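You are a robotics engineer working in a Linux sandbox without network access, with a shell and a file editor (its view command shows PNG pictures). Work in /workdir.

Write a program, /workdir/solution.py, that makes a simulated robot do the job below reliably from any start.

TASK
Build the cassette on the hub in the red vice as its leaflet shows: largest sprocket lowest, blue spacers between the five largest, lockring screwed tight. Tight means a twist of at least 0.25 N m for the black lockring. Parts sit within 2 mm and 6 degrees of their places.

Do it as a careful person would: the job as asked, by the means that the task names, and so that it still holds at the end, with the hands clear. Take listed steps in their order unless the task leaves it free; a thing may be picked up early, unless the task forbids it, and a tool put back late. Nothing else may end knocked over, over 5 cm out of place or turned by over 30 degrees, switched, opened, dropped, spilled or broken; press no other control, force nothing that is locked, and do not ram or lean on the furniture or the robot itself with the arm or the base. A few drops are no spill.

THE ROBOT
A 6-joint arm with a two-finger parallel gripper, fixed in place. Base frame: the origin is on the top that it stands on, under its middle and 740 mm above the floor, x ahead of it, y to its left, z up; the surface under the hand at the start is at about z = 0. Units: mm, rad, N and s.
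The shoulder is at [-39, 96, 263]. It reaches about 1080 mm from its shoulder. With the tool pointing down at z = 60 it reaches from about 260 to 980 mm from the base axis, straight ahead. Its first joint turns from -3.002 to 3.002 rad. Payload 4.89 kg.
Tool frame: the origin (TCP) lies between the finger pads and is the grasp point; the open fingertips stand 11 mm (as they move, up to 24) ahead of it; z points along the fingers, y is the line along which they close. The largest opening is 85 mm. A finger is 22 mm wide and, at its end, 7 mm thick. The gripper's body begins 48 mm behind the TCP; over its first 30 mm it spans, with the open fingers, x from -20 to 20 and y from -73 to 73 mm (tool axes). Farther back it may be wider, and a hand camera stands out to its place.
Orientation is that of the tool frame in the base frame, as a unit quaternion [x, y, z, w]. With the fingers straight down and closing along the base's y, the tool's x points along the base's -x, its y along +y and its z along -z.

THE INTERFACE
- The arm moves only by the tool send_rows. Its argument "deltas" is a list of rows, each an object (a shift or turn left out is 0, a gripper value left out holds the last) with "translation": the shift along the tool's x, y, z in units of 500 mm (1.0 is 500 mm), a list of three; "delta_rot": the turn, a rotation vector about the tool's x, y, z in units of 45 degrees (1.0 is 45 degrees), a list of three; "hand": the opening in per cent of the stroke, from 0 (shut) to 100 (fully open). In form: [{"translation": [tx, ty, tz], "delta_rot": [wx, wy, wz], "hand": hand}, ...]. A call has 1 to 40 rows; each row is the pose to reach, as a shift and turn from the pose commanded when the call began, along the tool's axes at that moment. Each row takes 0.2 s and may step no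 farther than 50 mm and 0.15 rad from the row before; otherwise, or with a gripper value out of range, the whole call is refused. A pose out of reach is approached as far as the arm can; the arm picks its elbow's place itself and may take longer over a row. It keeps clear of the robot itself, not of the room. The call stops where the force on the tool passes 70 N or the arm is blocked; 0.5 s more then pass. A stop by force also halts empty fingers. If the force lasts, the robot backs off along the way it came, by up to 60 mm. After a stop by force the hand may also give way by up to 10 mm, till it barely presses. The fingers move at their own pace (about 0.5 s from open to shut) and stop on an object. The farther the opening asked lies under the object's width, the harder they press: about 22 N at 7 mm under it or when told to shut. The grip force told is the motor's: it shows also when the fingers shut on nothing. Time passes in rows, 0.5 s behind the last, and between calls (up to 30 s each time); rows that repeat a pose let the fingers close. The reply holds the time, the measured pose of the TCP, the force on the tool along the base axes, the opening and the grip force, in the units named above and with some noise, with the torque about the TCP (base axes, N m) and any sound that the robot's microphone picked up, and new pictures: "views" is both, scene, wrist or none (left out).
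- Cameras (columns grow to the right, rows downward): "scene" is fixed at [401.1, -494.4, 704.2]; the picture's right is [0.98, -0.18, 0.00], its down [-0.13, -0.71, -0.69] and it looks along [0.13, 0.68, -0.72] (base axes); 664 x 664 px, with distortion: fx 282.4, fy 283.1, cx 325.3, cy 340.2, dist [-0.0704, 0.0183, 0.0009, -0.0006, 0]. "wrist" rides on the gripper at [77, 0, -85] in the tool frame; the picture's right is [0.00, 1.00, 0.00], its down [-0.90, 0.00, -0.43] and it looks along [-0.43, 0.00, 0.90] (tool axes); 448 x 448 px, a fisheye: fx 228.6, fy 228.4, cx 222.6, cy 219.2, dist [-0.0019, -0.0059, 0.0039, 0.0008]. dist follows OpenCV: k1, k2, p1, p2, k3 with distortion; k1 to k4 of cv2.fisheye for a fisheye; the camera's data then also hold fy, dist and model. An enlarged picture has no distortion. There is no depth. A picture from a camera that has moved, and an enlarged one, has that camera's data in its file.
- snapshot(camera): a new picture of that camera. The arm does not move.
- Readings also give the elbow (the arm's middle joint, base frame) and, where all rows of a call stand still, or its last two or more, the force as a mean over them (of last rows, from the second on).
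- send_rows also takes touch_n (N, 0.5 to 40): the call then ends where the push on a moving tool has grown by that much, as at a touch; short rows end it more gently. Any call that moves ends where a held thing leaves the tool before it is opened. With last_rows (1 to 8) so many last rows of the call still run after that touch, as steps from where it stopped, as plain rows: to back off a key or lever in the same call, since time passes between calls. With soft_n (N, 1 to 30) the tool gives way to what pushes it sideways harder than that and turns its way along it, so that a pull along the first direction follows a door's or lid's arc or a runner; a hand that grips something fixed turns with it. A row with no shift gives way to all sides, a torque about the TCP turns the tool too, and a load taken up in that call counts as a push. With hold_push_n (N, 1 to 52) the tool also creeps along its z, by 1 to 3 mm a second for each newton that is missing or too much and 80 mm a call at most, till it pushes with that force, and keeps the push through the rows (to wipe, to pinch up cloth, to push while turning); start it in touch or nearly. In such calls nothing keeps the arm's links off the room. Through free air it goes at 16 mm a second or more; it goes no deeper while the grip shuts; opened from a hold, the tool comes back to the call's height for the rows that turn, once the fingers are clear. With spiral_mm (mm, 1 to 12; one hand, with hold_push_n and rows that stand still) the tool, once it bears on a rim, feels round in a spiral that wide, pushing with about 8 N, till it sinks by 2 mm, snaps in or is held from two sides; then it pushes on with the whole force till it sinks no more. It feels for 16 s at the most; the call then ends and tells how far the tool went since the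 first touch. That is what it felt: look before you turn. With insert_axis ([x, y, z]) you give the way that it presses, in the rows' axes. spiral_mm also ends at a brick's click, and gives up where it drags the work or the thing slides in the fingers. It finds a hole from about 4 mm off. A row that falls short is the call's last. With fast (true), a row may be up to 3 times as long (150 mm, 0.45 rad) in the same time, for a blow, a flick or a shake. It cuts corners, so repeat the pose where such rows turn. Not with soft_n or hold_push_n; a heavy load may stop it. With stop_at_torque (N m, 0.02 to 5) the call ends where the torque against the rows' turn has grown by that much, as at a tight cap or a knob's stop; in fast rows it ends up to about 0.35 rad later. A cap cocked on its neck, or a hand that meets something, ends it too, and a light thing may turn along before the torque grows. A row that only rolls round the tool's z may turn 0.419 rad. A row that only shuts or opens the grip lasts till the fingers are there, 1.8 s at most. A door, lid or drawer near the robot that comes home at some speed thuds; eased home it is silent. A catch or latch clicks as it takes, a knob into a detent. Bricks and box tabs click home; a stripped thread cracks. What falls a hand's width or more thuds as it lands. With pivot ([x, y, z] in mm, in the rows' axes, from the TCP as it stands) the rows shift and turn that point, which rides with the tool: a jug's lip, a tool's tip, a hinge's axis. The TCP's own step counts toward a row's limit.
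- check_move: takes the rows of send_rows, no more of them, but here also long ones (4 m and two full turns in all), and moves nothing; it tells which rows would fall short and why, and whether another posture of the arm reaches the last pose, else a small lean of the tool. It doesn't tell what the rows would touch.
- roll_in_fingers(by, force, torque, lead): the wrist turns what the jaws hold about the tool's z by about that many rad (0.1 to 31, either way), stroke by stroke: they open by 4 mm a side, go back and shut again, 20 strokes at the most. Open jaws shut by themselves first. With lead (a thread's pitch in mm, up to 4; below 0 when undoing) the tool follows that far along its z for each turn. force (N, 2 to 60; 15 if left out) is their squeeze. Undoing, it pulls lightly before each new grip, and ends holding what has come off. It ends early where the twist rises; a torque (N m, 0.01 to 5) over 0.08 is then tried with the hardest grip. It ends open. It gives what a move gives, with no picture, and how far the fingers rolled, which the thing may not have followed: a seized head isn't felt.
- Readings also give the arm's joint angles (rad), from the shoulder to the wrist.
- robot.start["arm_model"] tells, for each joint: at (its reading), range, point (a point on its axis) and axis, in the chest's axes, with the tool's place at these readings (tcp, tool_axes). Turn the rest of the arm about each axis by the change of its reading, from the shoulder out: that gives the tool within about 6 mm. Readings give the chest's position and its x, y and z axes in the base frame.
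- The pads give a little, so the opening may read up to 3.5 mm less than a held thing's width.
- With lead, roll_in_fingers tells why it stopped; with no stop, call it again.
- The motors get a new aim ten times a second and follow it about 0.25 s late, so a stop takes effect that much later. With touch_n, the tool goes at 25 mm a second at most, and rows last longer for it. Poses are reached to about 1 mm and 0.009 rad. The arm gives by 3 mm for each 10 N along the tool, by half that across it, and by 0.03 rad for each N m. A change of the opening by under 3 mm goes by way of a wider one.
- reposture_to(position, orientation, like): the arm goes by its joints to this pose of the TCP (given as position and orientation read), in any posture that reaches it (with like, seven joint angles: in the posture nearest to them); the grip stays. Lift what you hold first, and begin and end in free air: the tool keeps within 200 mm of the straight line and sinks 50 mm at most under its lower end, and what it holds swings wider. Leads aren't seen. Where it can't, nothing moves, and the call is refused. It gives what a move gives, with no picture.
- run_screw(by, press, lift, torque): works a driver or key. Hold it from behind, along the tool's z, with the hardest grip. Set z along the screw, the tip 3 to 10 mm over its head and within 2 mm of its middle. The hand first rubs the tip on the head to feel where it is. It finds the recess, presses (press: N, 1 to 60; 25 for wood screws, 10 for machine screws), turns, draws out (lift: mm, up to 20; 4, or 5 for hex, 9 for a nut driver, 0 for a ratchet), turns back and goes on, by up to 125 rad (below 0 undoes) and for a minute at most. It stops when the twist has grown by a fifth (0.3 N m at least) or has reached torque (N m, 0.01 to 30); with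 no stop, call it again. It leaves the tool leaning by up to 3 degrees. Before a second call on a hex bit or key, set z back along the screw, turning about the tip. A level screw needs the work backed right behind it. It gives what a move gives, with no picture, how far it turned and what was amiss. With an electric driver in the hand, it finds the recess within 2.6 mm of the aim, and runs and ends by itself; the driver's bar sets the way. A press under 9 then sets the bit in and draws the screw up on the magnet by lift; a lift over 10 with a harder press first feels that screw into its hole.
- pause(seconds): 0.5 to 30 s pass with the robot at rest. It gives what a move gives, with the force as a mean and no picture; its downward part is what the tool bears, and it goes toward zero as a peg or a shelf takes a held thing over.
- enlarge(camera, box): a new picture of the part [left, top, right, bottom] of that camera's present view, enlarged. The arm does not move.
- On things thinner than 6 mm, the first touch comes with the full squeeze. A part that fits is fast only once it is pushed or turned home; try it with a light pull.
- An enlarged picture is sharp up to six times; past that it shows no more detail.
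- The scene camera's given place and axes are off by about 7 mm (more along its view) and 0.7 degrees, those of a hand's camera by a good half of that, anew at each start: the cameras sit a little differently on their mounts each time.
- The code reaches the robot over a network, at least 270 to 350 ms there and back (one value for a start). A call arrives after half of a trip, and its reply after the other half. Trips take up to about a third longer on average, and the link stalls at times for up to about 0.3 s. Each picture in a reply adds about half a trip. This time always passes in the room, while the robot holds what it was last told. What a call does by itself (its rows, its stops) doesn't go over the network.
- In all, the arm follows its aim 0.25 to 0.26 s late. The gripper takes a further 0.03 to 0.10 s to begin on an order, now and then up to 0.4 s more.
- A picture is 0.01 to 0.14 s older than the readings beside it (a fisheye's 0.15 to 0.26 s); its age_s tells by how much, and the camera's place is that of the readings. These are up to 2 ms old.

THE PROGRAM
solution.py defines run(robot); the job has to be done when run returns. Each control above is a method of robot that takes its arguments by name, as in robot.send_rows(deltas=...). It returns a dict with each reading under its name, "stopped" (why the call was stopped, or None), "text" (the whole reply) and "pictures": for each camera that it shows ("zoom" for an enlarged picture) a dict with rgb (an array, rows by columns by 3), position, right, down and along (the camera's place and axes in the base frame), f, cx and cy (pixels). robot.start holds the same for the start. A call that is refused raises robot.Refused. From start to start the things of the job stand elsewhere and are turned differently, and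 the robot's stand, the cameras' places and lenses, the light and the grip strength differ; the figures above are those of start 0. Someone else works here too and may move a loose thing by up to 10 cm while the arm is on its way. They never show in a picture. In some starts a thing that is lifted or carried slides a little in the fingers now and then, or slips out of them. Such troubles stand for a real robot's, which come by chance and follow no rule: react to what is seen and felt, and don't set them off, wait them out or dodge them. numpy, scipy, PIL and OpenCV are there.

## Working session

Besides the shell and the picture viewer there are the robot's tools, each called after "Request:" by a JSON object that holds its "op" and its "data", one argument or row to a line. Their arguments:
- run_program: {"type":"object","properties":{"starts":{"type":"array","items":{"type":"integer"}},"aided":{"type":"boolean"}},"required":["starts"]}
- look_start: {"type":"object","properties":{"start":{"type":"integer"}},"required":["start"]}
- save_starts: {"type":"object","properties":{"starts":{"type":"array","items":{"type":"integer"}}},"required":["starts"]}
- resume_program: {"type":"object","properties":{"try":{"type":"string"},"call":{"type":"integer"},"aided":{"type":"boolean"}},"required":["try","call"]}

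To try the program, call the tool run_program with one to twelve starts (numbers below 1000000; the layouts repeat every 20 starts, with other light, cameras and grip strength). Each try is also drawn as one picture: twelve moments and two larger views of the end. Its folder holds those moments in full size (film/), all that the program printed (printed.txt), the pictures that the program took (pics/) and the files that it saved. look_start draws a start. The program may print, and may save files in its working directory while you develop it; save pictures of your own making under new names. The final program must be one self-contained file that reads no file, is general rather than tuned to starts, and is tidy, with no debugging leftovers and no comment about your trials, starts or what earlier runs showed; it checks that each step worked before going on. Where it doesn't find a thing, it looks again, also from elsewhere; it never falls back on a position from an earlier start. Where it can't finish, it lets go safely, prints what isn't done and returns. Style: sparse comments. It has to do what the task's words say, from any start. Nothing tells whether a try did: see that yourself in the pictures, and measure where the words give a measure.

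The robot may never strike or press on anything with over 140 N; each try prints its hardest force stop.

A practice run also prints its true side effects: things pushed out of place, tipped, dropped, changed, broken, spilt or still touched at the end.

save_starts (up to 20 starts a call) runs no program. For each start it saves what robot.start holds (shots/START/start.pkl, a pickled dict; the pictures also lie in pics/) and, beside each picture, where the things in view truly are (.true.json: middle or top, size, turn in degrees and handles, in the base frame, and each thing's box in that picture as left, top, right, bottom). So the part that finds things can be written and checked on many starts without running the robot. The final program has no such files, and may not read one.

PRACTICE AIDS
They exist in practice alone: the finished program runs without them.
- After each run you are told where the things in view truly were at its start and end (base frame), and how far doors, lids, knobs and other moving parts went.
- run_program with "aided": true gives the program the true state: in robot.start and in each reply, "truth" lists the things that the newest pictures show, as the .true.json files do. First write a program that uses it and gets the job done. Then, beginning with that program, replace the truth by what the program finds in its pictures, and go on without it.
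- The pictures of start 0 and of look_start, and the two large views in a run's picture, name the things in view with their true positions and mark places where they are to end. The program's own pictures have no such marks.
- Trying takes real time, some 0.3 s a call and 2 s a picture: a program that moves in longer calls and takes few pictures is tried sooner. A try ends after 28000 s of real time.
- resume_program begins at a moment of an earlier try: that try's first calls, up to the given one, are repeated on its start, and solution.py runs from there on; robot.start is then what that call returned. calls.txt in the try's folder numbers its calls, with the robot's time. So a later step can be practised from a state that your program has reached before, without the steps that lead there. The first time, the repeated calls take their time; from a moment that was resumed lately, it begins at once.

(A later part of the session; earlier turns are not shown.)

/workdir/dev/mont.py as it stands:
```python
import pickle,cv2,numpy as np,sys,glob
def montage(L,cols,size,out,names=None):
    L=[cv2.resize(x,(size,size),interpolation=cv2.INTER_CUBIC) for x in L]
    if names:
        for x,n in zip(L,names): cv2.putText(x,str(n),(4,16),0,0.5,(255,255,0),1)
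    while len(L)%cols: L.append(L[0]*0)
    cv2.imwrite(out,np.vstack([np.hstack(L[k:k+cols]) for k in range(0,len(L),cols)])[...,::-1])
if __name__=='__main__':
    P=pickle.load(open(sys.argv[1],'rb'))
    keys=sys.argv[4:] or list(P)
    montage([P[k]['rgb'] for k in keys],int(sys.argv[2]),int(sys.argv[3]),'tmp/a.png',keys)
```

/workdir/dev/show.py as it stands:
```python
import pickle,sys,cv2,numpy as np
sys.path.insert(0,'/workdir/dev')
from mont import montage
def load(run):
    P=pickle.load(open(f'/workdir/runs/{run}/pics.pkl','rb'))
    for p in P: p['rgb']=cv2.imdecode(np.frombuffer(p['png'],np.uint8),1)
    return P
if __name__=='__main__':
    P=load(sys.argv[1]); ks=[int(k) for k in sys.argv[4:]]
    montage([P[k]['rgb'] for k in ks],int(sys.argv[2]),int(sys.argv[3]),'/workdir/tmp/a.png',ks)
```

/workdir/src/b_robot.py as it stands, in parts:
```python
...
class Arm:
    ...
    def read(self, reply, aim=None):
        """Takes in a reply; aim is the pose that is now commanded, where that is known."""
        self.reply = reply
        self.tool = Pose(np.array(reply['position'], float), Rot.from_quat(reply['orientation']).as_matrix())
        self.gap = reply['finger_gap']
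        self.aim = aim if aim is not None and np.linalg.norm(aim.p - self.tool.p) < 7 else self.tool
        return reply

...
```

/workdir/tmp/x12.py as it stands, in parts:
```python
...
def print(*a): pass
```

```bash
cd /workdir && cat > dev/fails.py <<'E'
import sys,re,glob
for d in sorted(glob.glob(f'/workdir/runs/{sys.argv[1]}_*')):
    if len(sys.argv)>3 and sys.argv[3] not in d: continue
    L=open(d+'/log.txt').read().split('\n'); blk=[]
    hub=[l for l in L if l.startswith('HUB')]
    for l in L:
        blk.append(l)
        if l.startswith('RESULT'):
            n=int(l.split()[2])
            if 'FAILED' in l or n>=int(sys.argv[2]):
                print('##',d[-9:],hub[0][:40],l[:60])
                k=next((i for i,b in enumerate(blk) if b.startswith('SABO')),0)
                out=''; last=None
                for b in blk[k:]:
                    pic=re.findall(r'\[pic (\d+)',b); t=re.sub(r' \[pic \d+\]','',b)
                    nums=re.findall(r'-?\d+\.?\d*',t.split('sprocket')[-1])
                    if t.startswith(' inspect') and float(nums[-1])>0.58: out+=f' @{float(nums[0]):.0f},{float(nums[1]):.0f},{float(nums[2]):.0f} t{float(nums[4]):.0f} p{last}'
                    elif t.startswith(' plan'): out+=f' y{float(nums[0]):.0f} L{nums[1]} c{float(nums[-1]):.0f}'
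                    elif t.startswith(' down'): out+=f' d{float(nums[2]):.1f}'
                    elif t.startswith('MISHAP'): out+=' <'+t.split()[-1]+'>\n  '
                    if pic: last=pic[-1]
                print('  '+out)
            blk=[]
E
python3 dev/fails.py 046 4 4003;python3 dev/fails.py 046 4 4032
```

```text
## start4003 HUB [598.95 308.28 147.8 ] -0.3 white [  RESULT 17 10 504 FAILED the 17-tooth sprocket could not be f
   <(sabotage)>
   @453,232,16 t12 p40 y342 L0 c21 d-5.8 d-6.8 <it>
   @454,233,16 t12 p42 y341 L0 c21 d-5.9 d-6.7 <it>
   @454,232,16 t12 p44 y312 L0 c21 d-5.8 d-6.6 <it>
   @452,232,16 t12 p46 y370 L0 c21 d-7.1 d-5.0 <fingers>
   @447,231,15 t11 p49 y366 L0 c20 d-2.3 <out>
   @556,299,24 t40 p61 y369 L0 c-6 d1.1 <fingers>
   @516,253,12 t16 p73 y12 L-0.2 c14 d-10.7 d-11.8 <it>
   @520,253,11 t13 p79 y39 L-0.2 c13 d-11.4 d-12.6 <it>
   @520,253,11 t13 p85 y79 L0 c7 d-4.0 <it>
  
## start4003 HUB [598.95 308.28 147.8 ] -0.3 white [  RESULT sp 10 335 FAILED the spacer could not be fitted
   <(sabotage)>
   @520,203,6 t11 p116 y-4 L0 c18 d-10.5 d-10.7 <it>
   @520,203,7 t11 p122 y-4 L0 c18 d-10.3 d-9.8 <it>
   @521,202,7 t10 p128 y326 L0 c18 d-6.8 d-7.5 <it>
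   @522,202,7 t10 p134 y26 L0 c18 d-11.7 d-11.6 <it>
   @526,199,6 t8 p140 y324 L0 c18 d-7.2 d-7.9 <it>
   @526,199,7 t9 p142 y294 L0 c19 d-11.5 d-7.2 <it>
   @528,200,6 t8 p144 y-7 L0 c16 d-8.4 d-8.1 <it>
   @528,199,7 t8 p150 y53 L0 c19 d-10.0 d-10.0 <it>
   @529,199,6 t8 p156 y78 L0 c18 d-10.6 d-10.2 <it>
  
## start4003 HUB [598.95 308.28 147.8 ] -0.3 white [  RESULT 15 8 664 OK
   <(sabotage)>
   @604,231,3 t0 p173 y-68 L1.0 c7 d-2.6 <moved>
   @604,233,3 t0 p181 y-71 L1.0 c5 d-2.2 <moved>
   @655,96,3 t0 p184 y4 L1.0 c7 d-2.7 @631,109,4 t0 p186 d-2.7 <out>
   @668,102,3 t0 p193 y-15 L1.0 c7 d-2.7 @626,106,3 t0 p195 d-2.7 <down>
   @630,90,3 t0 p197 y-120 L1.0 c7 d-3.1 <out>
   @525,141,7 t7 p204 y-0 L0 c15 d-4.4 @643,128,3 t0 p206 d-2.7 <out>
   @637,122,3 t0 p213 y-38 L1.0 c7 d-2.5 @627,113,4 t0 p215 d-2.0 <down>
   @635,92,3 t0 p217 y-38 L1.0 c7 d-2.4
## start4003 HUB [598.95 308.28 147.8 ] -0.3 white [  RESULT sp 10 334 FAILED the spacer could not be fitted
   <(sabotage)>
   @531,199,4 t1 p224 y320 L0 c16 d-9.4 <it>
   @531,199,4 t1 p230 y350 L0 c16 d-9.8 <it>
   @531,199,4 t1 p236 y110 L0 c16 d-13.6 <it>
   @531,199,4 t1 p242 y30 L0 c16 d-10.2 <it>
   @531,199,4 t1 p248 y320 L0 c16 d-8.9 <it>
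   @531,199,4 t1 p254 y60 L0 c16 d-14.2 <it>
   @531,199,4 t1 p260 y0 L0 c16 d-11.0 <it>
   @531,197,4 t1 p266 y110 L0 c16 d-15.1 <it>
   @531,197,4 t1 p272 y30 L0 c17 d-10.1 <it>
  
## start4003 HUB [598.95 308.28 147.8 ] -0.3 white [  RESULT 13 10 667 FAILED the 13-tooth sprocket could not be f
   @527,313,6 t8 p286 y0 L-0.55 c8 d-8.9 d-10.4 <it>
   @527,313,6 t8 p292 y-0 L-0.35 c8 d-10.1 d-11.7 <it>
   @527,313,7 t8 p298 y-0 L-0.35 c8 d-9.8 d-11.1 <it>
   @527,313,7 t8 p304 y140 L0 c-10 <blocked>
   @527,313,6 t8 p309 y30 L-0.2 c-8 d-9.0 d-9.7 <it>
   @527,313,7 t8 p315 y140 L0 c-10 <blocked>
   @527,313,7 t8 p320 y30 L-0.2 c-8 d-13.3 d-14.2 <it>
   @527,313,6 t8 p326 y0 L-0.35 c8 d-9.1 d-3.7 @627,112,3 t0 p328 d-2.0 <it>
   @633,112,2 t0 p330 y-113 L1.0 c7 d-2.9 @628,113,2 t0 p332 d-3.3 <out>
   @653,92,3 t0 p339 y-114 L0.85 c13 d-3.5 @628,112,2 t0 p341 d-3.2 <out>
  
## start4032 HUB [276.29 641.83 148.11] 45.2 white [  RESULT 17 10 636 FAILED the 17-tooth sprocket could not be f
   <(sabotage)>
   @603,531,4 t0 p40 y113 L0.85 c3 d-3.3 <out>
   @607,531,3 t0 p47 y113 L0.85 c2 d-2.4 <stopped>
   @607,530,3 t0 p49 y261 L0.85 c11 d-2.8 <out>
   @337,603,6 t6 p60 y129 L-0.35 c5 d-2.8 <it>
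   @337,604,6 t6 p66 y130 L-0.35 c5 d-2.9 <it>
   @340,610,7 t6 p72 y161 L-0.35 c6 d-2.5 <it>
   @339,608,7 t6 p78 y131 L-0.35 c5 d-2.5 <it>
   @340,610,7 t6 p84 y101 L-0.2 c-0 d-1.7 <out>
   @347,614,7 t6 p95 y159 L-0.2 c8 d-1.9 <it>
  
## start4032 HUB [276.29 641.83 148.11] 45.2 white [  RESULT sp 10 369 FAILED the spacer could not be fitted
   <(sabotage)>
   @243,613,11 t1 p163 y20 L-0.35 c-17 <blocked>
   @243,613,11 t1 p168 y80 L0 c-23 <blocked>
   @244,613,11 t1 p173 y50 L-0.35 c-16 <blocked>
   @244,613,11 t1 p178 y20 L-0.35 c-17 <blocked>
   @244,613,11 t0 p183 y350 L0 c-30 <blocked>
   @243,613,10 t0 p188 y80 L0 c-24 <blocked>
   @243,613,11 t0 p193 y50 L-0.35 c-16 <blocked>
   @243,612,11 t35 p198 y76 L0 c-9 <moved>
  
## start4032 HUB [276.29 641.83 148.11] 45.2 white [  RESULT 14 10 878 FAILED the 14-tooth sprocket could not be f
   <(sabotage)>
   @300,586,10 t14 p216 y113 L-0.35 c7 d-6.1 d-8.2 <it>
   @300,586,11 t14 p228 y114 L-0.35 c7 d-6.6 d-8.7 <it>
   @301,587,10 t14 p240 y143 L-0.55 c6 d-6.3 d-8.2 <it>
   @300,586,10 t14 p252 y114 L-0.35 c7 d-6.3 d-8.3 <it>
   @300,586,10 t14 p264 y144 L-0.35 c4 d-6.0 d-7.8 <it>
   @301,586,10 t14 p276 y114 L-0.35 c7 d-6.6 d-8.9 <it>
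   @301,586,11 t14 p288 y84 L-0.35 c-4 d-6.2 d-7.2 <it>
   @300,586,10 t14 p300 y144 L-0.35 c4 d-5.9 d-8.0 <it>
   @301,586,10 t14 p312 y113 L-0.35 c7 d-6.4 d-8.3 <it>
  
```

```bash
cd /workdir && python3 dev/show.py 046_start4003 4 330 40 61 73 116 173 224 286 330 && cp tmp/a.png tmp/b.png && python3 dev/show.py 046_start4032 4 330 40 41 60 61 163 216 217 199
```

```text
(no output)
```

View /workdir/tmp/b.png

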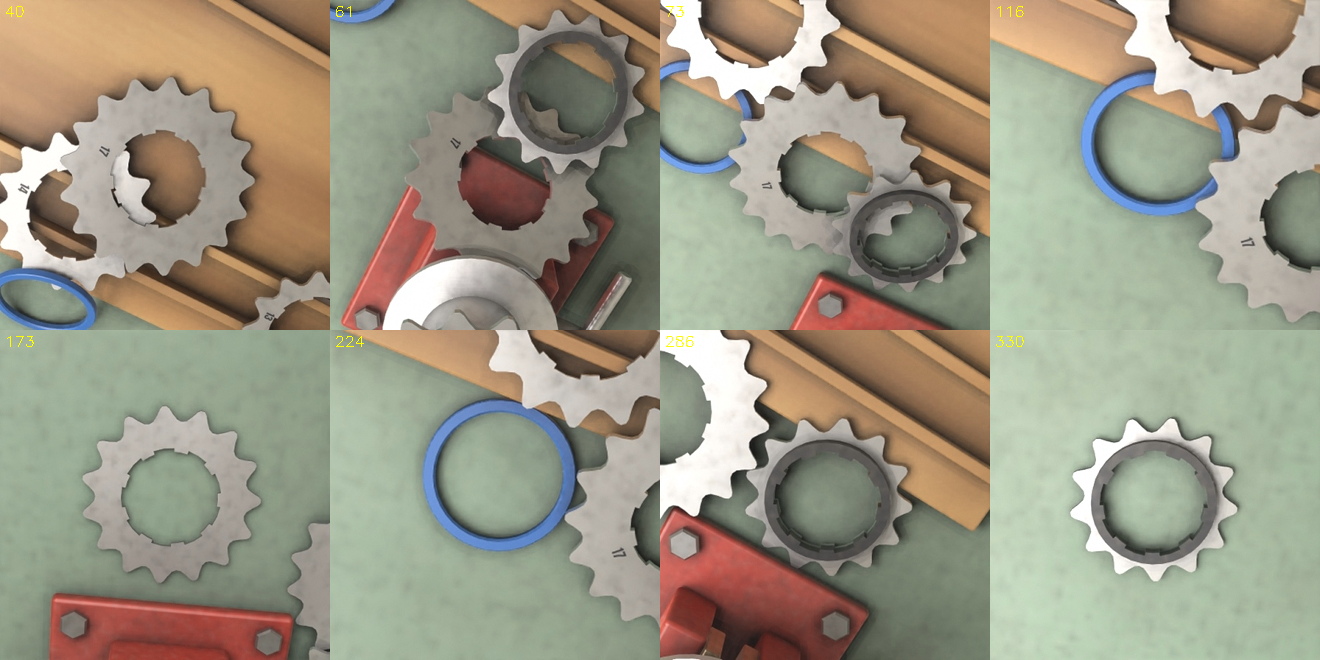

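View /workdir/tmp/a.png

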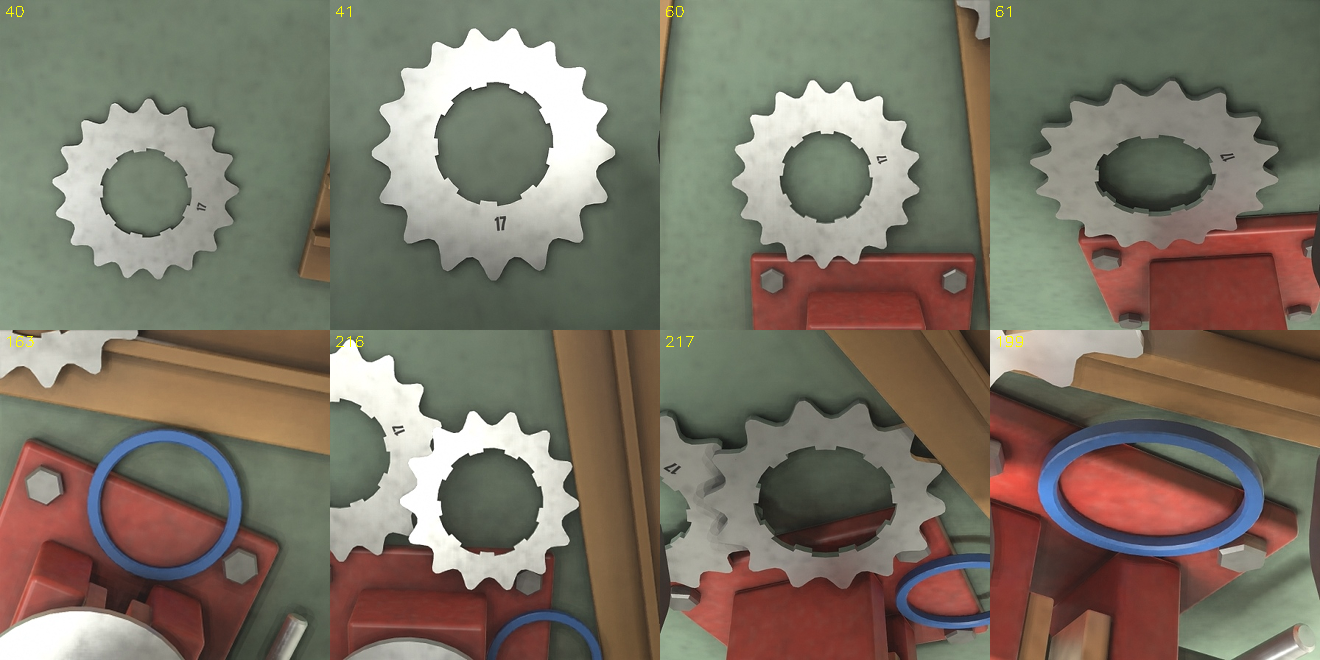

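```bash
cd /workdir && python3 dev/fails.py 046 4 4005;python3 dev/fails.py 046 4 4014; python3 dev/fails.py 046 4 4019; python3 dev/fails.py 046 4 4001; python3 dev/fails.py 046 4 4008; python3 dev/fails.py 046 4 4016
```

```text
## start4005 HUB [549.89 257.89 148.13] -0.0 white [- RESULT 16 1 196 FAILED the 16-tooth sprocket was not found
   <(sabotage)>
  
## start4005 HUB [549.89 257.89 148.13] -0.0 white [- RESULT sp 10 492 FAILED the spacer could not be fitted
   <(sabotage)>
   @501,240,12 t14 p90 y48 L-0.55 c-1 <moved>
   @501,240,12 t14 p96 y51 L-0.55 c-2 <moved>
   @501,240,11 t12 p102 y52 L-0.55 c-3 <moved>
   @501,241,11 t12 p108 y52 L-0.55 c-2 <moved>
   @501,240,12 t14 p114 y48 L-0.55 c-1 <moved>
   @501,240,12 t13 p120 y58 L-0.55 c-2 <moved>
   @501,240,10 t11 p126 y53 L-0.55 c-3 <moved>
   @501,240,11 t11 p132 y52 L-0.55 c-2 <moved>
   @500,240,14 t12 p138 y46 L-0.55 c0 <moved>
  
## start4005 HUB [549.89 257.89 148.13] -0.0 white [- RESULT sp 10 382 FAILED the spacer could not be fitted
   <(sabotage)>
   @504,232,11 t7 p166 y24 L-0.35 c-2 d-1.8 <it>
   @498,234,12 t10 p172 y73 L-0.35 c-4 <moved>
   @498,234,12 t11 p178 y73 L-0.35 c-5 <moved>
   @498,234,11 t11 p184 y75 L-0.35 c-5 <moved>
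   @498,234,12 t11 p190 y74 L-0.35 c-5 <moved>
   @498,234,11 t10 p196 y75 L-0.35 c-6 <moved>
   @498,234,12 t11 p202 y66 L-0.55 c-2 <moved>
   @498,234,12 t10 p208 y73 L-0.35 c-5 <moved>
   @498,234,12 t11 p214 y66 L-0.55 c-2 <moved>
  
## start4005 HUB [549.89 257.89 148.13] -0.0 white [- RESULT 14 10 563 FAILED the 14-tooth sprocket could not be f
   <(sabotage)>
   @492,228,14 t10 p231 y368 L-0.35 c10 d-2.9 <it>
   @492,231,14 t10 p237 y367 L-0.35 c9 d-2.4 <it>
   @495,236,14 t9 p243 y369 L-0.35 c6 d-2.3 <it>
   @495,238,14 t9 p249 y342 L-0.35 c-5 d-2.1 <it>
   @496,239,14 t9 p255 y394 L-0.35 c-1 d-1.2 <it>
   @495,241,14 t8 p261 y339 L-0.35 c-6 d-2.0 <it>
   @496,243,14 t9 p267 y340 L-0.35 c-6 d-2.2 <it>
   @498,245,14 t9 p273 y311 L-0.2 c-18 <blocked>
   @498,245,14 t9 p278 y401 L-0.55 c-0 d-2.8 <it>
  
## start4005 HUB [549.89 257.89 148.13] -0.0 white [- RESULT 13 10 705 FAILED the 13-tooth sprocket could not be f
   <(sabotage)>
   @498,265,14 t8 p295 y174 L0.55 c4 d-3.8 <it>
   @497,266,14 t8 p301 y174 L0.55 c4 d-2.9 <moved>
   @499,202,11 t14 p309 y70 L0 c8 d-7.5 d-8.9 <it>
   @499,202,12 t13 p315 y-80 L0 c4 d-10.2 d-10.6 <it>
   @499,202,11 t13 p321 y70 L0 c7 d-8.1 d-9.0 <it>
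   @499,202,12 t13 p327 y40 L0 c8 d-4.4 <it>
   @499,204,12 t14 p333 y-85 L0 c7 d-10.0 d-10.4 <it>
   @499,204,12 t14 p339 y66 L0 c7 d-6.8 d-8.8 <it>
   @499,204,12 t14 p345 y-85 L0 c7 d-9.7 d-10.2 <it>
  
## start4014 HUB [599.99 257.81 147.86] 0.1 white [-0 RESULT 16 10 583 FAILED the 16-tooth sprocket could not be f
   <(sabotage)>
   @602,173,11 t14 p84 y40 L-0.2 c9 d0.2 <it>
   @602,174,11 t14 p90 y453 L-0.35 c12 d-8.9 d-4.8 <it>
   @591,178,8 t9 p96 y399 L0 c4 d-5.6 d-0.3 @580,-4,3 t0 p98 d-1.7 <down>
   @579,-26,3 t0 p100 y125 L0.85 c12 d-3.4 <it>
   @576,-30,3 t0 p102 y-10 L1.0 c6 d-2.8 <out>
   @572,186,6 t6 p113 y407 L-0.2 c5 d-1.9 <it>
   @569,187,5 t4 p119 y75 L-0.35 c7 d-7.1 <it>
   @569,187,5 t4 p125 y75 L-0.35 c7 d-6.2 <it>
   @569,187,5 t4 p131 y8 L-0.7 c-14 <blocked>
  
## start4014 HUB [599.99 257.81 147.86] 0.1 white [-0 RESULT 14 7 309 OK
   <(sabotage)>
   @470,248,17 t1 p221 y84 L0 c21 d0.1 @599,258,135 t0 p226 <seated>
   @600,258,135 t1 p228 y39 L0 c20 d-0.3 <stopped>
   @599,258,135 t0 p231 y38 L0 c20 d0.2 <stopped>
   @599,258,135 t0 p234 y63 L0 c20 d0.0 <stopped>
   @600,258,140 t13 p238 y155 L0 c20 d1.2 @600,258,135 t1 p244 <seated>
   @600,258,135 t1 p246 y64 L0 c20 d0.0 <it>
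   @600,258,135 t1 p249 y38 L0 c20 d-0.5 @599,258,135 t0 p255
## start4014 HUB [599.99 257.81 147.86] 0.1 white [-0 RESULT 13 2 317 FAILED the 13-tooth sprocket was not found
   <(sabotage)>
   @600,200,11 t3 p268 y285 L0.85 c2 d-3.9 <moved>
  
## start4014 HUB [599.99 257.81 147.86] 0.1 white [-0 RESULT 12 10 684 FAILED the 12-tooth sprocket could not be f
   <(sabotage)>
   @502,200,7 t10 p332 y165 L0 c17 d-0.6 @596,5,3 t0 p334 d-1.6 <down>
   @597,-17,7 t0 p336 y-16 L0 c39 d-0.1 @599,258,140 t0 p341 <seated>
   @599,258,140 t0 p343 y-0 L0 c20 d-0.3 @599,258,140 t0 p349 <seated>
   @599,258,140 t0 p351 y-0 L0 c20 d0.4 @600,258,140 t0 p358 <seated>
   @599,258,140 t1 p360 y0 L0 c20 d-0.3 @599,258,140 t0 p366 <seated>
   @599,258,140 t0 p368
## start4019 HUB [276.75 641.89 147.99] 45.3 white [  RESULT 16 10 570 FAILED the 16-tooth sprocket could not be f
   <(sabotage)>
   @328,607,7 t7 p59 y136 L-0.35 c7 d-2.3 <it>
   @328,606,7 t8 p65 y136 L-0.35 c7 d-2.1 <it>
   @327,606,7 t8 p71 y136 L-0.35 c6 d-1.9 <it>
   @326,606,7 t8 p77 y166 L-0.35 c1 d-2.2 <it>
   @326,603,7 t7 p83 y136 L-0.35 c7 d-2.4 <it>
   @325,603,7 t7 p89 y106 L-0.35 c-3 d-2.1 <it>
   @327,605,7 t7 p95 y166 L-0.35 c2 d-1.9 <it>
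   @326,603,7 t7 p101 y136 L-0.35 c7 d-2.4 <it>
   @326,603,7 t7 p107 y106 L-0.35 c-1 <moved>
  
## start4019 HUB [276.75 641.89 147.99] 45.3 white [  RESULT sp 7 419 OK
   <(sabotage)>
   @300,535,4 t0 p186 y50 L0 c12 d-3.9
## start4019 HUB [276.75 641.89 147.99] 45.3 white [  RESULT 14 1 200 FAILED the 14-tooth sprocket was not found
   <(sabotage)>
  
## start4019 HUB [276.75 641.89 147.99] 45.3 white [  RESULT lo 1 172 FAILED the lockring was not found
   <(sabotage)>
  
## start4001 HUB [276.87 641.68 148.27] 45.0 white [  RESULT 17 4 347 OK
   <(sabotage)>
   @368,625,3 t0 p40 y181 L-0.35 c4 d-3.7 <moved>
   @409,590,4 t0 p48 y293 L1.0 c6 d-1.6 @464,442,3 t0 p50 d-1.2 <down>
   @482,422,4 t0 p52 y46 L1.0 c6 d-3.8 <out>
   @478,422,3 t0 p59 y47 L1.0 c6 d-2.2
## start4008 HUB [598.76 258.4  148.15] 0.3 white [-0 RESULT 15 4 379 OK
   <(sabotage)>
   @552,172,3 t0 p101 y26 L-0.35 c7 d-4.1 <out>
   @554,171,3 t0 p112 y27 L-0.35 c7 d-3.7 <out>
   @555,170,3 t0 p123 y27 L-0.35 c7 d-4.0 <out>
   @556,170,3 t0 p134 y327 L1.0 c-0 d-2.6
## start4016 HUB [276.58 641.65 147.94] 45.2 white [  RESULT 17 5 360 OK
   <(sabotage)>
   @323,560,6 t5 p36 y75 L0 c2 d-1.3 @456,500,3 t0 p38 d-2.4 <down>
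   @476,480,3 t0 p40 y42 L1.0 c5 d-2.2 <out>
   @363,553,3 t0 p47 y51 L-0.35 c4 d-3.9 <it>
   @361,556,3 t0 p53 y379 L0.35 c4 d-3.5 <it>
   @361,556,3 t0 p59 y83 L-0.35 c4 d-4.1
```

```bash
cd /workdir && tail -32 runs/046_start4019/log.txt | cut -c1-190; sed -n 140,200p src/a_vision.py; ls runs/046_start4019 runs/046_start4019/film
```

```text
 down [-0.32 -1.19  0.05] True
 gripped 49.5 49.33 12.8 [ 0.27  1.69 15.65] [-0.9, -0.5, 2.2]
 shut -0.13 21.1 [pic 250]
 in hand [ 0.66 -0.02 15.84] moved [ 0.39 -0.02  0.19] tilt 0.2 dyaw 0.1 0.93 49.2 [pic 251]
 in hand [ 0.72  0.   15.75] moved [ 0.07  0.02 -0.09] tilt 0.2 dyaw -0.0 0.94 49.2
 off [-0.1   1.88  9.15] 0.2 0.2
   stopped: stopped in row 5: the force on the tool changed by as much a [276.1 641.2 168.6] [0.2, 0.0, -0.4]
 lowered: top -0.14 lowest 5.67 xy [ 0.14 -0.95] [0.2, 0.0, -0.4]
   stopped: stopped in row 10: it sank and bears again, or is held from  [276.5 642.2 161.6] [-0.6, 0.3, 0.8]
 felt: top -7.14 lowest -1.33 xy [0.49 0.21] [-0.6, 0.3, 0.8] [pic 252]
 seated -1.43 yaw -0.6 tilt 2.6 0.59 132
RESULT 12 1 140 OK
== lockring call 777 t 1989.7 [pic 253]
 inspect lockring [309.28 870.23  14.58] 10.0 0.5 0.86
 plan 150.0 0 rails None merit 4.05 clear 25.54 [pic 254]
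 again [309.87 870.7   13.56] 9.6 1.0 0.69
 down [ 0.72 -0.42  0.  ] True
 gripped 40.8 40.8 12.5 [-0.52  0.29 14.64] [-0.7, 0.0, 0.5]
SABOTAGE row 11 of 16 [265.6 644.6 205.5]
MISHAP it slipped out (sabotage) [pic 255]
 inspect lockring [271.98 642.69 152.76] 7.5 21.4 0.44 [pic 256]
 inspect lockring [275.38 643.15 155.84] 15.1 26.5 0.43 [pic 257]
 inspect lockring [273.13 641.98 157.15] -0.4 26.8 0.41
== lockring call 797 t 2074.2 [pic 258] [pic 259]
seen [('lo', [])] [pic 260] [pic 261]
seen [('lo', [])] [pic 262] [pic 263]
seen [('lo', [])] [pic 264] [pic 265]
seen [('lo', [])] [pic 266] [pic 267]
seen [('lo', [(-45, 451)])] [pic 268] [pic 269]
seen [('lo', [(-45, 451)])] [pic 270]
 inspect lockring [-61.97 442.4   46.69] -0.8 31.0 0.39
RESULT lo 1 172 FAILED the lockring was not found
        return self.height + (0 if self.colour == 'black' else RAIL_TOP)


def sprocket(teeth, height, bite):
    pitch = 6.35 / math.sin(math.pi / teeth)

    def radius(t):
        return pitch + np.interp(np.abs((t * teeth / math.tau) % 1 - 0.5) * 24, np.arange(13), TOOTH)
    edges = np.vstack([outline(radius, around(teeth * 12)), spline_outline(17.42, 16.28, 12, hole=True)])
    return Kind(f'{teeth}-tooth sprocket', 'grey', teeth, pitch + 1, 16.8, height, bite, edges)


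def face_down(kind, plate, collar):
    """The shape of a part that lies on its face, with the collar of its underside uppermost."""
    edges, rise = kind.edges.copy(), kind.height - plate
    edges[np.hypot(edges[:, 0], edges[:, 1]) < kind.bore + 1.5, 2] = rise
    return replace(kind, height=plate, edges=np.vstack([edges, outline(collar, around(120), rise, wall=rise)]))


SPACER = Kind('spacer', 'blue', 0, 20.78, 17.6, 3.15, 8.0,
              np.vstack([outline(20.78, around(120), wall=3.15), outline(17.6, around(80), hole=True, wall=3.15)]))
LOCKRING = Kind('lockring', 'black', 0, 20.4, 11.1, 13.0, 8.0,
                np.vstack([outline(lambda t: 20.25 + 0.22 * np.cos(24 * t), around(168), wall=7.6),
                           outline(11.12, around(60), hole=True, wall=np.nan)]))
STACK = [sprocket(18, 1.85, 8.0), SPACER, sprocket(17, 1.85, 8.0), SPACER, sprocket(16, 1.85, 8.0), SPACER,
         sprocket(15, 1.85, 8.0), SPACER, sprocket(14, 1.85, 8.0), sprocket(13, 5.0, 8.0), sprocket(12, 5.0, 6.8)]
FACE_DOWN = {LOCKRING: face_down(LOCKRING, 7.6, 13.2), **{kind: face_down(kind, 1.85, 20.4) for kind in STACK[-2:]}}
KINDS = list(dict.fromkeys(STACK)) + [LOCKRING]  #D
HUB_EDGES = np.vstack([spline_outline(17.08, 16.02, 8), outline(28.9, around(90), z=-34.4)])


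# ---------------------------------------------------------------- pictures

def project(pic, points):
    d = np.asarray(points, float) - pic['position']
    x, y, z = d @ pic['right'], d @ pic['down'], d @ pic['along']
    k = pic.get('dist')
    if pic.get('model') == 'fisheye':
        r = np.hypot(x, y) + 1e-12
        t = np.arctan2(r, z)
        s = t * (1 + k[0] * t ** 2 + k[1] * t ** 4 + k[2] * t ** 6 + k[3] * t ** 8) / r
        u, v = x * s, y * s
    else:
        u, v = x / np.maximum(z, 1), y / np.maximum(z, 1)
        if k is not None:
            r2 = u * u + v * v
            s = 1 + k[0] * r2 + k[1] * r2 ** 2 + k[4] * r2 ** 3
            u, v = (u * s + 2 * k[2] * u * v + k[3] * (r2 + 2 * u * u),
                    v * s + k[2] * (r2 + 2 * v * v) + 2 * k[3] * u * v)
    return np.stack([pic['cx'] + pic['f'] * u, pic['cy'] + pic.get('fy', pic['f']) * v], -1)


def seen_from(pic, camera):
    return dict(pic, position=camera.p, right=camera.R[:, 0], down=camera.R[:, 1], along=camera.R[:, 2])


def camera_of(pic):
    axes = np.array([pic['right'], pic['down'], pic['along']]).T
    return Pose(np.array(pic['position'], float), Rot.from_matrix(axes).as_matrix())


runs/046_start4019:
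calls.txt
film
film.png
log.txt
pics
pics.pkl
printed.txt
solution.py
states.pkl

runs/046_start4019/film:
00_0s.png
01_52s.png
02_105s.png
03_188s.png
04_304s.png
05_482s.png
06_723s.png
07_893s.png
08_1107s.png
09_1445s.png
10_1786s.png
11_2163s.png
```

```bash
cd /workdir && python3 dev/show.py 046_start4019 4 330 255 256 257 258 && cp tmp/a.png tmp/b.png && python3 dev/show.py 046_start4005 4 330 90 91 172 173 && python3 -c "
import cv2,numpy as np
cv2.imwrite('tmp/a.png',np.vstack([cv2.imread('tmp/b.png'),cv2.imread('tmp/a.png')]))"; sed -n 200,513p src/a_vision.py
```

```text
def pixels(pic, uv):
    uv = uv.clip(-9, 9999).astype(np.float32)
    return cv2.remap(pic['rgb'].astype(np.float32), uv[..., 0], uv[..., 1], cv2.INTER_LINEAR,
                     borderMode=cv2.BORDER_REPLICATE)


def in_view(pic, uv, margin=0):
    h, w = pic['rgb'].shape[:2]
    return (uv.min(-1) > margin) & (uv[..., 0] < w - 1 - margin) & (uv[..., 1] < h - 1 - margin)


def sample(pic, points):
    uv = project(pic, points)
    d = points - pic['position']
    return pixels(pic, uv), in_view(pic, uv) & (d @ pic['along'] > 0.5 * np.linalg.norm(d, axis=-1))


def grid(plane, half, step):
    g = np.arange(-round(half / step), round(half / step) + 1) * step
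    return plane.p + g[None, :, None] * plane.R[:, 0] + g[:, None, None] * plane.R[:, 1]


def disc(radius):
    return cv2.getStructuringElement(cv2.MORPH_ELLIPSE, (2 * radius + 1, 2 * radius + 1))


def chroma(rgb):
    log = np.log(rgb + 6.0)
    return log[..., [0, 2]] - log[..., [1]]


def white_point(rgb, ok):
    """The camera's colour cast, taken from the green bench."""
    c = chroma(rgb)
    bench = ok & (c[..., 0] < -0.04) & (c.sum(-1) < -0.13) & (rgb[..., 1] > 40)
    return np.median(c[bench], axis=0) - BENCH_TINT if bench.sum() > 200 else np.zeros(2)


def colours(rgb, ok, white):
    """How much each pixel looks like each material, from 0 to 1."""
    def ramp(x, zero, one):
        return np.clip((x - zero) / (one - zero), 0, 1)
    a, b = np.moveaxis(chroma(rgb) - white, -1, 0)
    green, warm, light = -(a + b) / 2, (a - b) / 2, rgb.mean(-1)
    bench = (green > 0.06) & (np.abs(warm) < 0.09)
    wood = (a > 0.1) & (b < -0.75 * a)
    ground = ok & (bench | wood)
    light = light / (np.median(light[ground]) if ground.sum() > 50 else 110.0)
    plain = ramp(np.abs(warm), 0.14, 0.08)
    maps = dict(bench=bench, wood=wood, red=(a > 0.22) & (b > -0.42 * a),
                grey=plain * ramp(green, 0.085, 0.04) * ramp(light, 0.55, 0.75),
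                paper=plain * ramp(green, 0.085, 0.04) * ramp(light, 1.0, 1.2),
                blue=ramp(-warm, 0.03, 0.13),
                black=plain * ramp(green, 0.11, 0.06) * ramp(light, 1.5, 0.65))
    return {name: (m * ok).astype(np.float32) for name, m in maps.items()}


def polar(radius, step):
    n = int(radius / step)
    y, x = np.mgrid[-n:n + 1, -n:n + 1] * step
    return np.hypot(x, y), np.arctan2(y, x)


def correlate(image, kernel):
    return cv2.filter2D(image.astype(np.float32), -1, kernel.astype(np.float32), borderType=cv2.BORDER_CONSTANT)


def band_mean(image, step, inner, outer):
    r, _ = polar(outer, step)
    band = (r >= inner) & (r <= outer)
    return correlate(image, band / band.sum())


def teeth_score(image, step, kind):
    """How much of the pattern round each point repeats as often as this sprocket's teeth."""
    r, t = polar(kind.radius, step)
    band = np.clip(2 - abs(r - kind.radius + 2.5), 0, 1)
    band /= band.sum()
    wave = band * np.exp(1j * kind.teeth * t)
    wave -= band * wave.sum()
    power = (correlate(image, wave.real) ** 2 + correlate(image, wave.imag) ** 2).sum(-1)
    spread = correlate((image ** 2).sum(-1), band) - (correlate(image, band) ** 2).sum(-1)
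    return np.sqrt(2 * power / (spread.clip(0) + 0.15))


def circle_score(image, step, radius):
    """How well the edges at this distance from each point run round it."""
    image = cv2.GaussianBlur(image, (0, 0), 0.6 / step)
    slope = (cv2.Sobel(image, -1, 1, 0) + 1j * cv2.Sobel(image, -1, 0, 1)) / (8 * step)
    run = (slope ** 2).sum(-1) / ((abs(slope) ** 2).sum(-1) + 0.03)
    r, t = polar(radius + 2, step)
    band = np.exp(-0.5 * ((r - radius) / 0.6) ** 2)
    band /= band.sum()
    return correlate(run.real, band * np.cos(2 * t)) + correlate(run.imag, band * np.sin(2 * t))


def part_score(rgb, maps, step, kind):
    """Near 1 where a part of this kind lies centred."""
    image = np.sqrt(rgb + 4)
    if kind.teeth:
        return teeth_score(image, step, kind)
    like = maps[kind.colour]
    ring = (band_mean(like, step, kind.bore + 0.5, kind.radius - 0.5)
            - 0.6 * band_mean(like, step, kind.radius + 1.5, kind.radius + 7)
            - 0.3 * band_mean(like, step, 0.3 * kind.bore, kind.bore - 2.5))
    circles = np.minimum(circle_score(image, step, kind.radius), circle_score(image, step, kind.bore))
    return np.sqrt(ring.clip(0) * circles.clip(0.05))


def plate_score(maps, step, kind):
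    """Near 1 where a grey plate with a bore lies, even so aslant that its teeth don't show their rhythm."""
    bands = ((19, kind.radius - 5), (0, 11), (kind.radius + 6, kind.radius + 12))
    face, bore, beside = (band_mean(maps['grey'], step, *band) for band in bands)
    return face - bore - beside


def peaks(score, points, spacing, floor, count):
    score, found = score.copy(), []
    while len(found) < count and score.max() > floor:
        at = points[np.unravel_index(score.argmax(), score.shape)]
        found.append((float(score.max()), at))
        score[np.linalg.norm(points - at, axis=-1) < spacing] = floor
    return found


def vice_guesses(pic):
    """Red things on the bench, the ones between wooden trays first."""
    points = grid(level([0, 0, 15]), 1000, 4)
    rgb, ok = sample(pic, points)
    r = np.hypot(points[..., 0], points[..., 1])
    ok &= (r > 250) & (r < 1000)
    c = colours(rgb, ok, white_point(rgb, ok))
    red, bench, wood = (cv2.blur(c[m], (n, n)) for m, n in (('red', 21), ('bench', 51), ('wood', 91)))
    found = []
    for score, at in peaks(np.sqrt(red.clip(0)) * bench * (0.02 + wood), points, 120, 2e-3, 3):
        near = (c['red'] > 0) & (np.linalg.norm(points - at, axis=-1) < 80)
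        found.append((score, points[near].mean(0)))
    return found


def hub_top(pic, near, search):
    """The black body inside its bright flange."""
    points = grid(level(near), search + 22, 0.5)
    rgb, ok = sample(pic, points)
    light = np.log(rgb.mean(-1) + 5)
    contrast = np.minimum(band_mean(light, 0.5, 17.5, 21), band_mean(light, 0.5, 0, 5))
    contrast = (contrast - band_mean(light, 0.5, 10, 15.5)) * (band_mean(ok.astype(np.float32), 0.5, 0, 21) > 0.99)
    found = peaks(contrast, points, 30, 0.3, 1)
    return found[0][1] if found else None


def vice_angle(pic, hub, white):
    """The direction of the vice's base plate, to a quarter turn."""
    points = grid(level([hub[0], hub[1], 5]), 70, 0.5)
    red = cv2.morphologyEx(colours(*sample(pic, points), white)['red'], cv2.MORPH_OPEN, disc(2)) > 0
    if red.sum() < 400:
        return None
    return math.radians(cv2.minAreaRect(points[red][:, :2].astype(np.float32))[2])


# ---------------------------------------------------------------- outline fitting

def placed(edges, pose):
    return edges[:, :3] @ pose.R.T + pose.p


def find_edges(pic, edges, pose, reach):
    """The outline's points in view, the picture's edges nearest to them, and the edges' normals."""
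    edges = edges.copy()
    eye = pose.R.T @ (pic['position'] - pose.p) - edges[:, :3]
    facing = eye[:, 0] * edges[:, 4] - eye[:, 1] * edges[:, 3] > 0
    edges[facing, 2] -= edges[facing, 6]
    edges = edges[np.isfinite(edges[:, 2])]
    points = placed(edges, pose)
    uv = project(pic, points)
    t = project(pic, points + 0.1 * edges[:, 3:6] @ pose.R.T) - uv
    normal = np.stack([t[:, 1], -t[:, 0]], -1) / np.linalg.norm(t, axis=1, keepdims=True).clip(1e-9)
    s = np.arange(-reach - 3, reach + 3.1, 0.5)
    slope = ndi.gaussian_filter1d(np.sqrt(pixels(pic, uv[:, None] + normal[:, None] * s[:, None]) + 4), 1.6, 1, 1)
    light = slope.mean(-1)
    strength = np.sqrt(light ** 2 + 3 * ((slope - light[..., None]) ** 2).sum(-1))
    peak = strength * (strength >= ndi.maximum_filter1d(strength, 3, 1)) * (np.abs(s) <= reach)
    k = (peak * np.exp(-0.5 * (s / reach) ** 2)).argmax(1).clip(1, len(s) - 2)
    i = np.arange(len(k))
    a, b, c = strength[i, k - 1], strength[i, k], strength[i, k + 1]
    offset = s[k] + 0.25 * (a - c) / np.minimum(a - 2 * b + c, -1e-6)
    ok = (peak[i, k] > 0.05) & in_view(pic, uv, 3)
    return edges[ok], (uv + normal * offset[:, None])[ok], normal[ok], len(edges)


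def misfit(pic, pose, match):
    edges, found, normal, _ = match
    return ((project(pic, placed(edges, pose)) - found) * normal).sum(1)


def fit(pic, edges, pose, reaches=(10, 7, 4, 3, 2), free=(0, 1, 2, 3, 4, 5)):
    """The pose that lays an outline on the picture, and the share of the outline that then lies on edges."""
    free = list(free)
    scale = np.array([1, 1, 1, 0.04, 0.04, 0.04])[free]

    def moved(x):
        step = np.zeros(6)
        step[free] = x * scale
        return pose.nudged(step)
    for reach in reaches:
        match = find_edges(pic, edges, pose, reach) if len(edges) >= 25 else [[]]
        if len(match[0]) < 25:
            return pose, 0.0
        pose = moved(least_squares(lambda x: np.r_[misfit(pic, moved(x), match), 0.05 * x], np.zeros(len(free)),
                                   loss='cauchy', f_scale=reach / 5, max_nfev=8).x)
    return pose, float((np.abs(misfit(pic, pose, match)) < 0.8).sum() / match[3])


def tooth_phase(pic, kind, plane):
    """The turn about the plane's axis at which a sprocket has a gap or a tooth."""
    t = around(720)
    r = (kind.radius - np.linspace(0.5, 4.5, 7))[:, None, None]
    points = plane.p + r * (np.cos(t)[:, None] * plane.R[:, 0] + np.sin(t)[:, None] * plane.R[:, 1])
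    wave = np.exp(1j * kind.teeth * t) @ np.sqrt(sample(pic, points)[0] + 4).mean(0)
    return np.angle((wave ** 2).sum()) / (2 * kind.teeth)


def index_sprocket(pic, kind, pose):
    """Of the turns that lay the teeth alike, the one that also fits the lugs and the printed number."""
    def score(p):
        bore = kind.edges[kind.teeth * 12:]
        lugs = (np.abs(misfit(pic, p, find_edges(pic, bore, p, 3))) < 1.2).sum() / len(bore)
        patch = grid(p * level([0, -kind.number, 0]), 1.6, 0.2)
        light = np.log(sample(pic, patch)[0].mean(-1) + 5)
        return lugs + 0.5 * min(light.std(), 0.25)
    return max((pose * level([0, 0, 0], k * math.tau / kind.teeth) for k in range(kind.teeth)), key=score)


def best(fits):
    return max(fits, key=lambda found: found[1])


def fit_sprocket(pic, kind, guess):
    phase = tooth_phase(pic, kind, guess)
    pose, quality = best(fit(pic, kind.rim, guess * level([0, 0, 0], phase + t), (14, 10, 7, 4, 3))
                         for t in (0, math.pi / kind.teeth))
    if quality < 0.3:
        return pose, 0.0
    return fit(pic, kind.edges, index_sprocket(pic, kind, pose), (3, 2))


def fit_ring(pic, kind, guess):
    starts = [fit(pic, kind.edges, guess, reaches, free)[0]
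              for reaches, free in (((8, 5), (0, 1)), ((12, 8, 5), (0, 1, 2)), ((16, 12, 8, 5), (0, 1, 2, 3, 4)))]
    turns = (0.0, 0.087, 0.175) if kind is not SPACER else (0.0,)
    return best(fit(pic, kind.edges, pose * level([0, 0, 0], t), (4, 3, 2)) for pose in starts for t in turns)


def match_part(pic, kind, plane, white, search):
    """Finds a part near a plane's origin and about level with it: its pose and how well it fits."""
    points = grid(plane, kind.radius + search + 8, 0.5)
    rgb, ok = sample(pic, points)
    score = part_score(rgb, colours(rgb, ok, white), 0.5, kind) * (np.linalg.norm(points - plane.p, axis=-1) <= search)
    found = plane, 0.0
    for _, centre in peaks(score, points, 3, 0.1, 3):
        if found[1] < 0.7:
            found = best([found, (fit_sprocket if kind.teeth else fit_ring)(pic, kind, Pose(centre, plane.R))])
    return found


def ink(pic, kind, pose):
    """How much darker than the steel beside them the darkest fine strokes on a sprocket's face are."""
    points = np.array([placed(outline(kind.number + r, around(720)), pose) for r in np.linspace(-1.2, 1.2, 7)])
    light = ndi.uniform_filter1d(np.log(sample(pic, points)[0].mean(-1) + 5), 3, 1, mode='wrap')
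    strokes = (ndi.grey_closing(light, (1, 21), mode='wrap') - light).mean(0)
    strokes = ndi.uniform_filter1d(strokes, 15, mode='wrap')
    return float(strokes.max() - np.median(strokes))


def upside_down(pic, kind, pose):
    """Whether a part shows its collar or, if it is a plain sprocket, shows no number."""
    if kind in FACE_DOWN:
        collar = FACE_DOWN[kind].edges[len(kind.edges):]
        share = max(fit(pic, collar, pose.shifted(z * pose.normal), (3, 2), (0, 1, 2))[1] for z in (-1, 0, 1))
        dbg("  collar", share)  #D
        return share > 0.45
    if kind.teeth: dbg('  ink', ink(pic, kind, pose))  #D
    return kind is not SPACER and ink(pic, kind, pose) < 0.1


def rail_direction(pic, pose, kind, white):
    """Which way the tray's rails run under a part; None where there are none."""
    points = grid(level([pose.p[0], pose.p[1], RAIL_TOP]), kind.radius + 18, 0.5)
    rgb, ok = sample(pic, points)
    wood = cv2.erode(colours(rgb, ok, white)['wood'], disc(4)) > 0
    if wood.mean() < 0.1:
        return None
    light = cv2.GaussianBlur(np.log(rgb.mean(-1) + 5), (0, 0), 1)
    slope = cv2.Sobel(light, -1, 1, 0) + 1j * cv2.Sobel(light, -1, 0, 1)
    across = np.angle((slope[wood] ** 2).sum()) / 2
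    aside = np.average((points[wood] - pose.p) @ heading(across), weights=abs(slope[wood]) ** 2 + 1e-9)
    dbg('  aside', aside)  #D
    return across + math.pi / 2 if abs(aside) < 16 else None


def calibrate(views, hub, mount):
    """The hub's pose and the camera's true mount, from (picture, tool pose, matched edges) of several views."""
    def poses(x):
        return hub.nudged(np.r_[x[:3], 0, 0, x[3]]), mount.nudged(x[4:10])

    def residuals(x):
        h, m = poses(x)
        jitter = x[10:].reshape(-1, 3)
        rows = [misfit(seen_from(pic, (tool * m).shifted(j)), h, match) for (pic, tool, match), j in zip(views, jitter)]
        return np.concatenate(rows + [x[4:7] / 8, x[7:10] / 0.014, x[10:] / 0.3])
    scale = np.r_[1, 1, 1, 0.02, 1, 1, 1, 0.01, 0.01, 0.01, np.full(3 * len(views), 0.3)]
    x = least_squares(residuals, np.zeros(len(scale)), x_scale=scale, max_nfev=30).x
    return *poses(x), float(np.abs(x[10:]).max())
```

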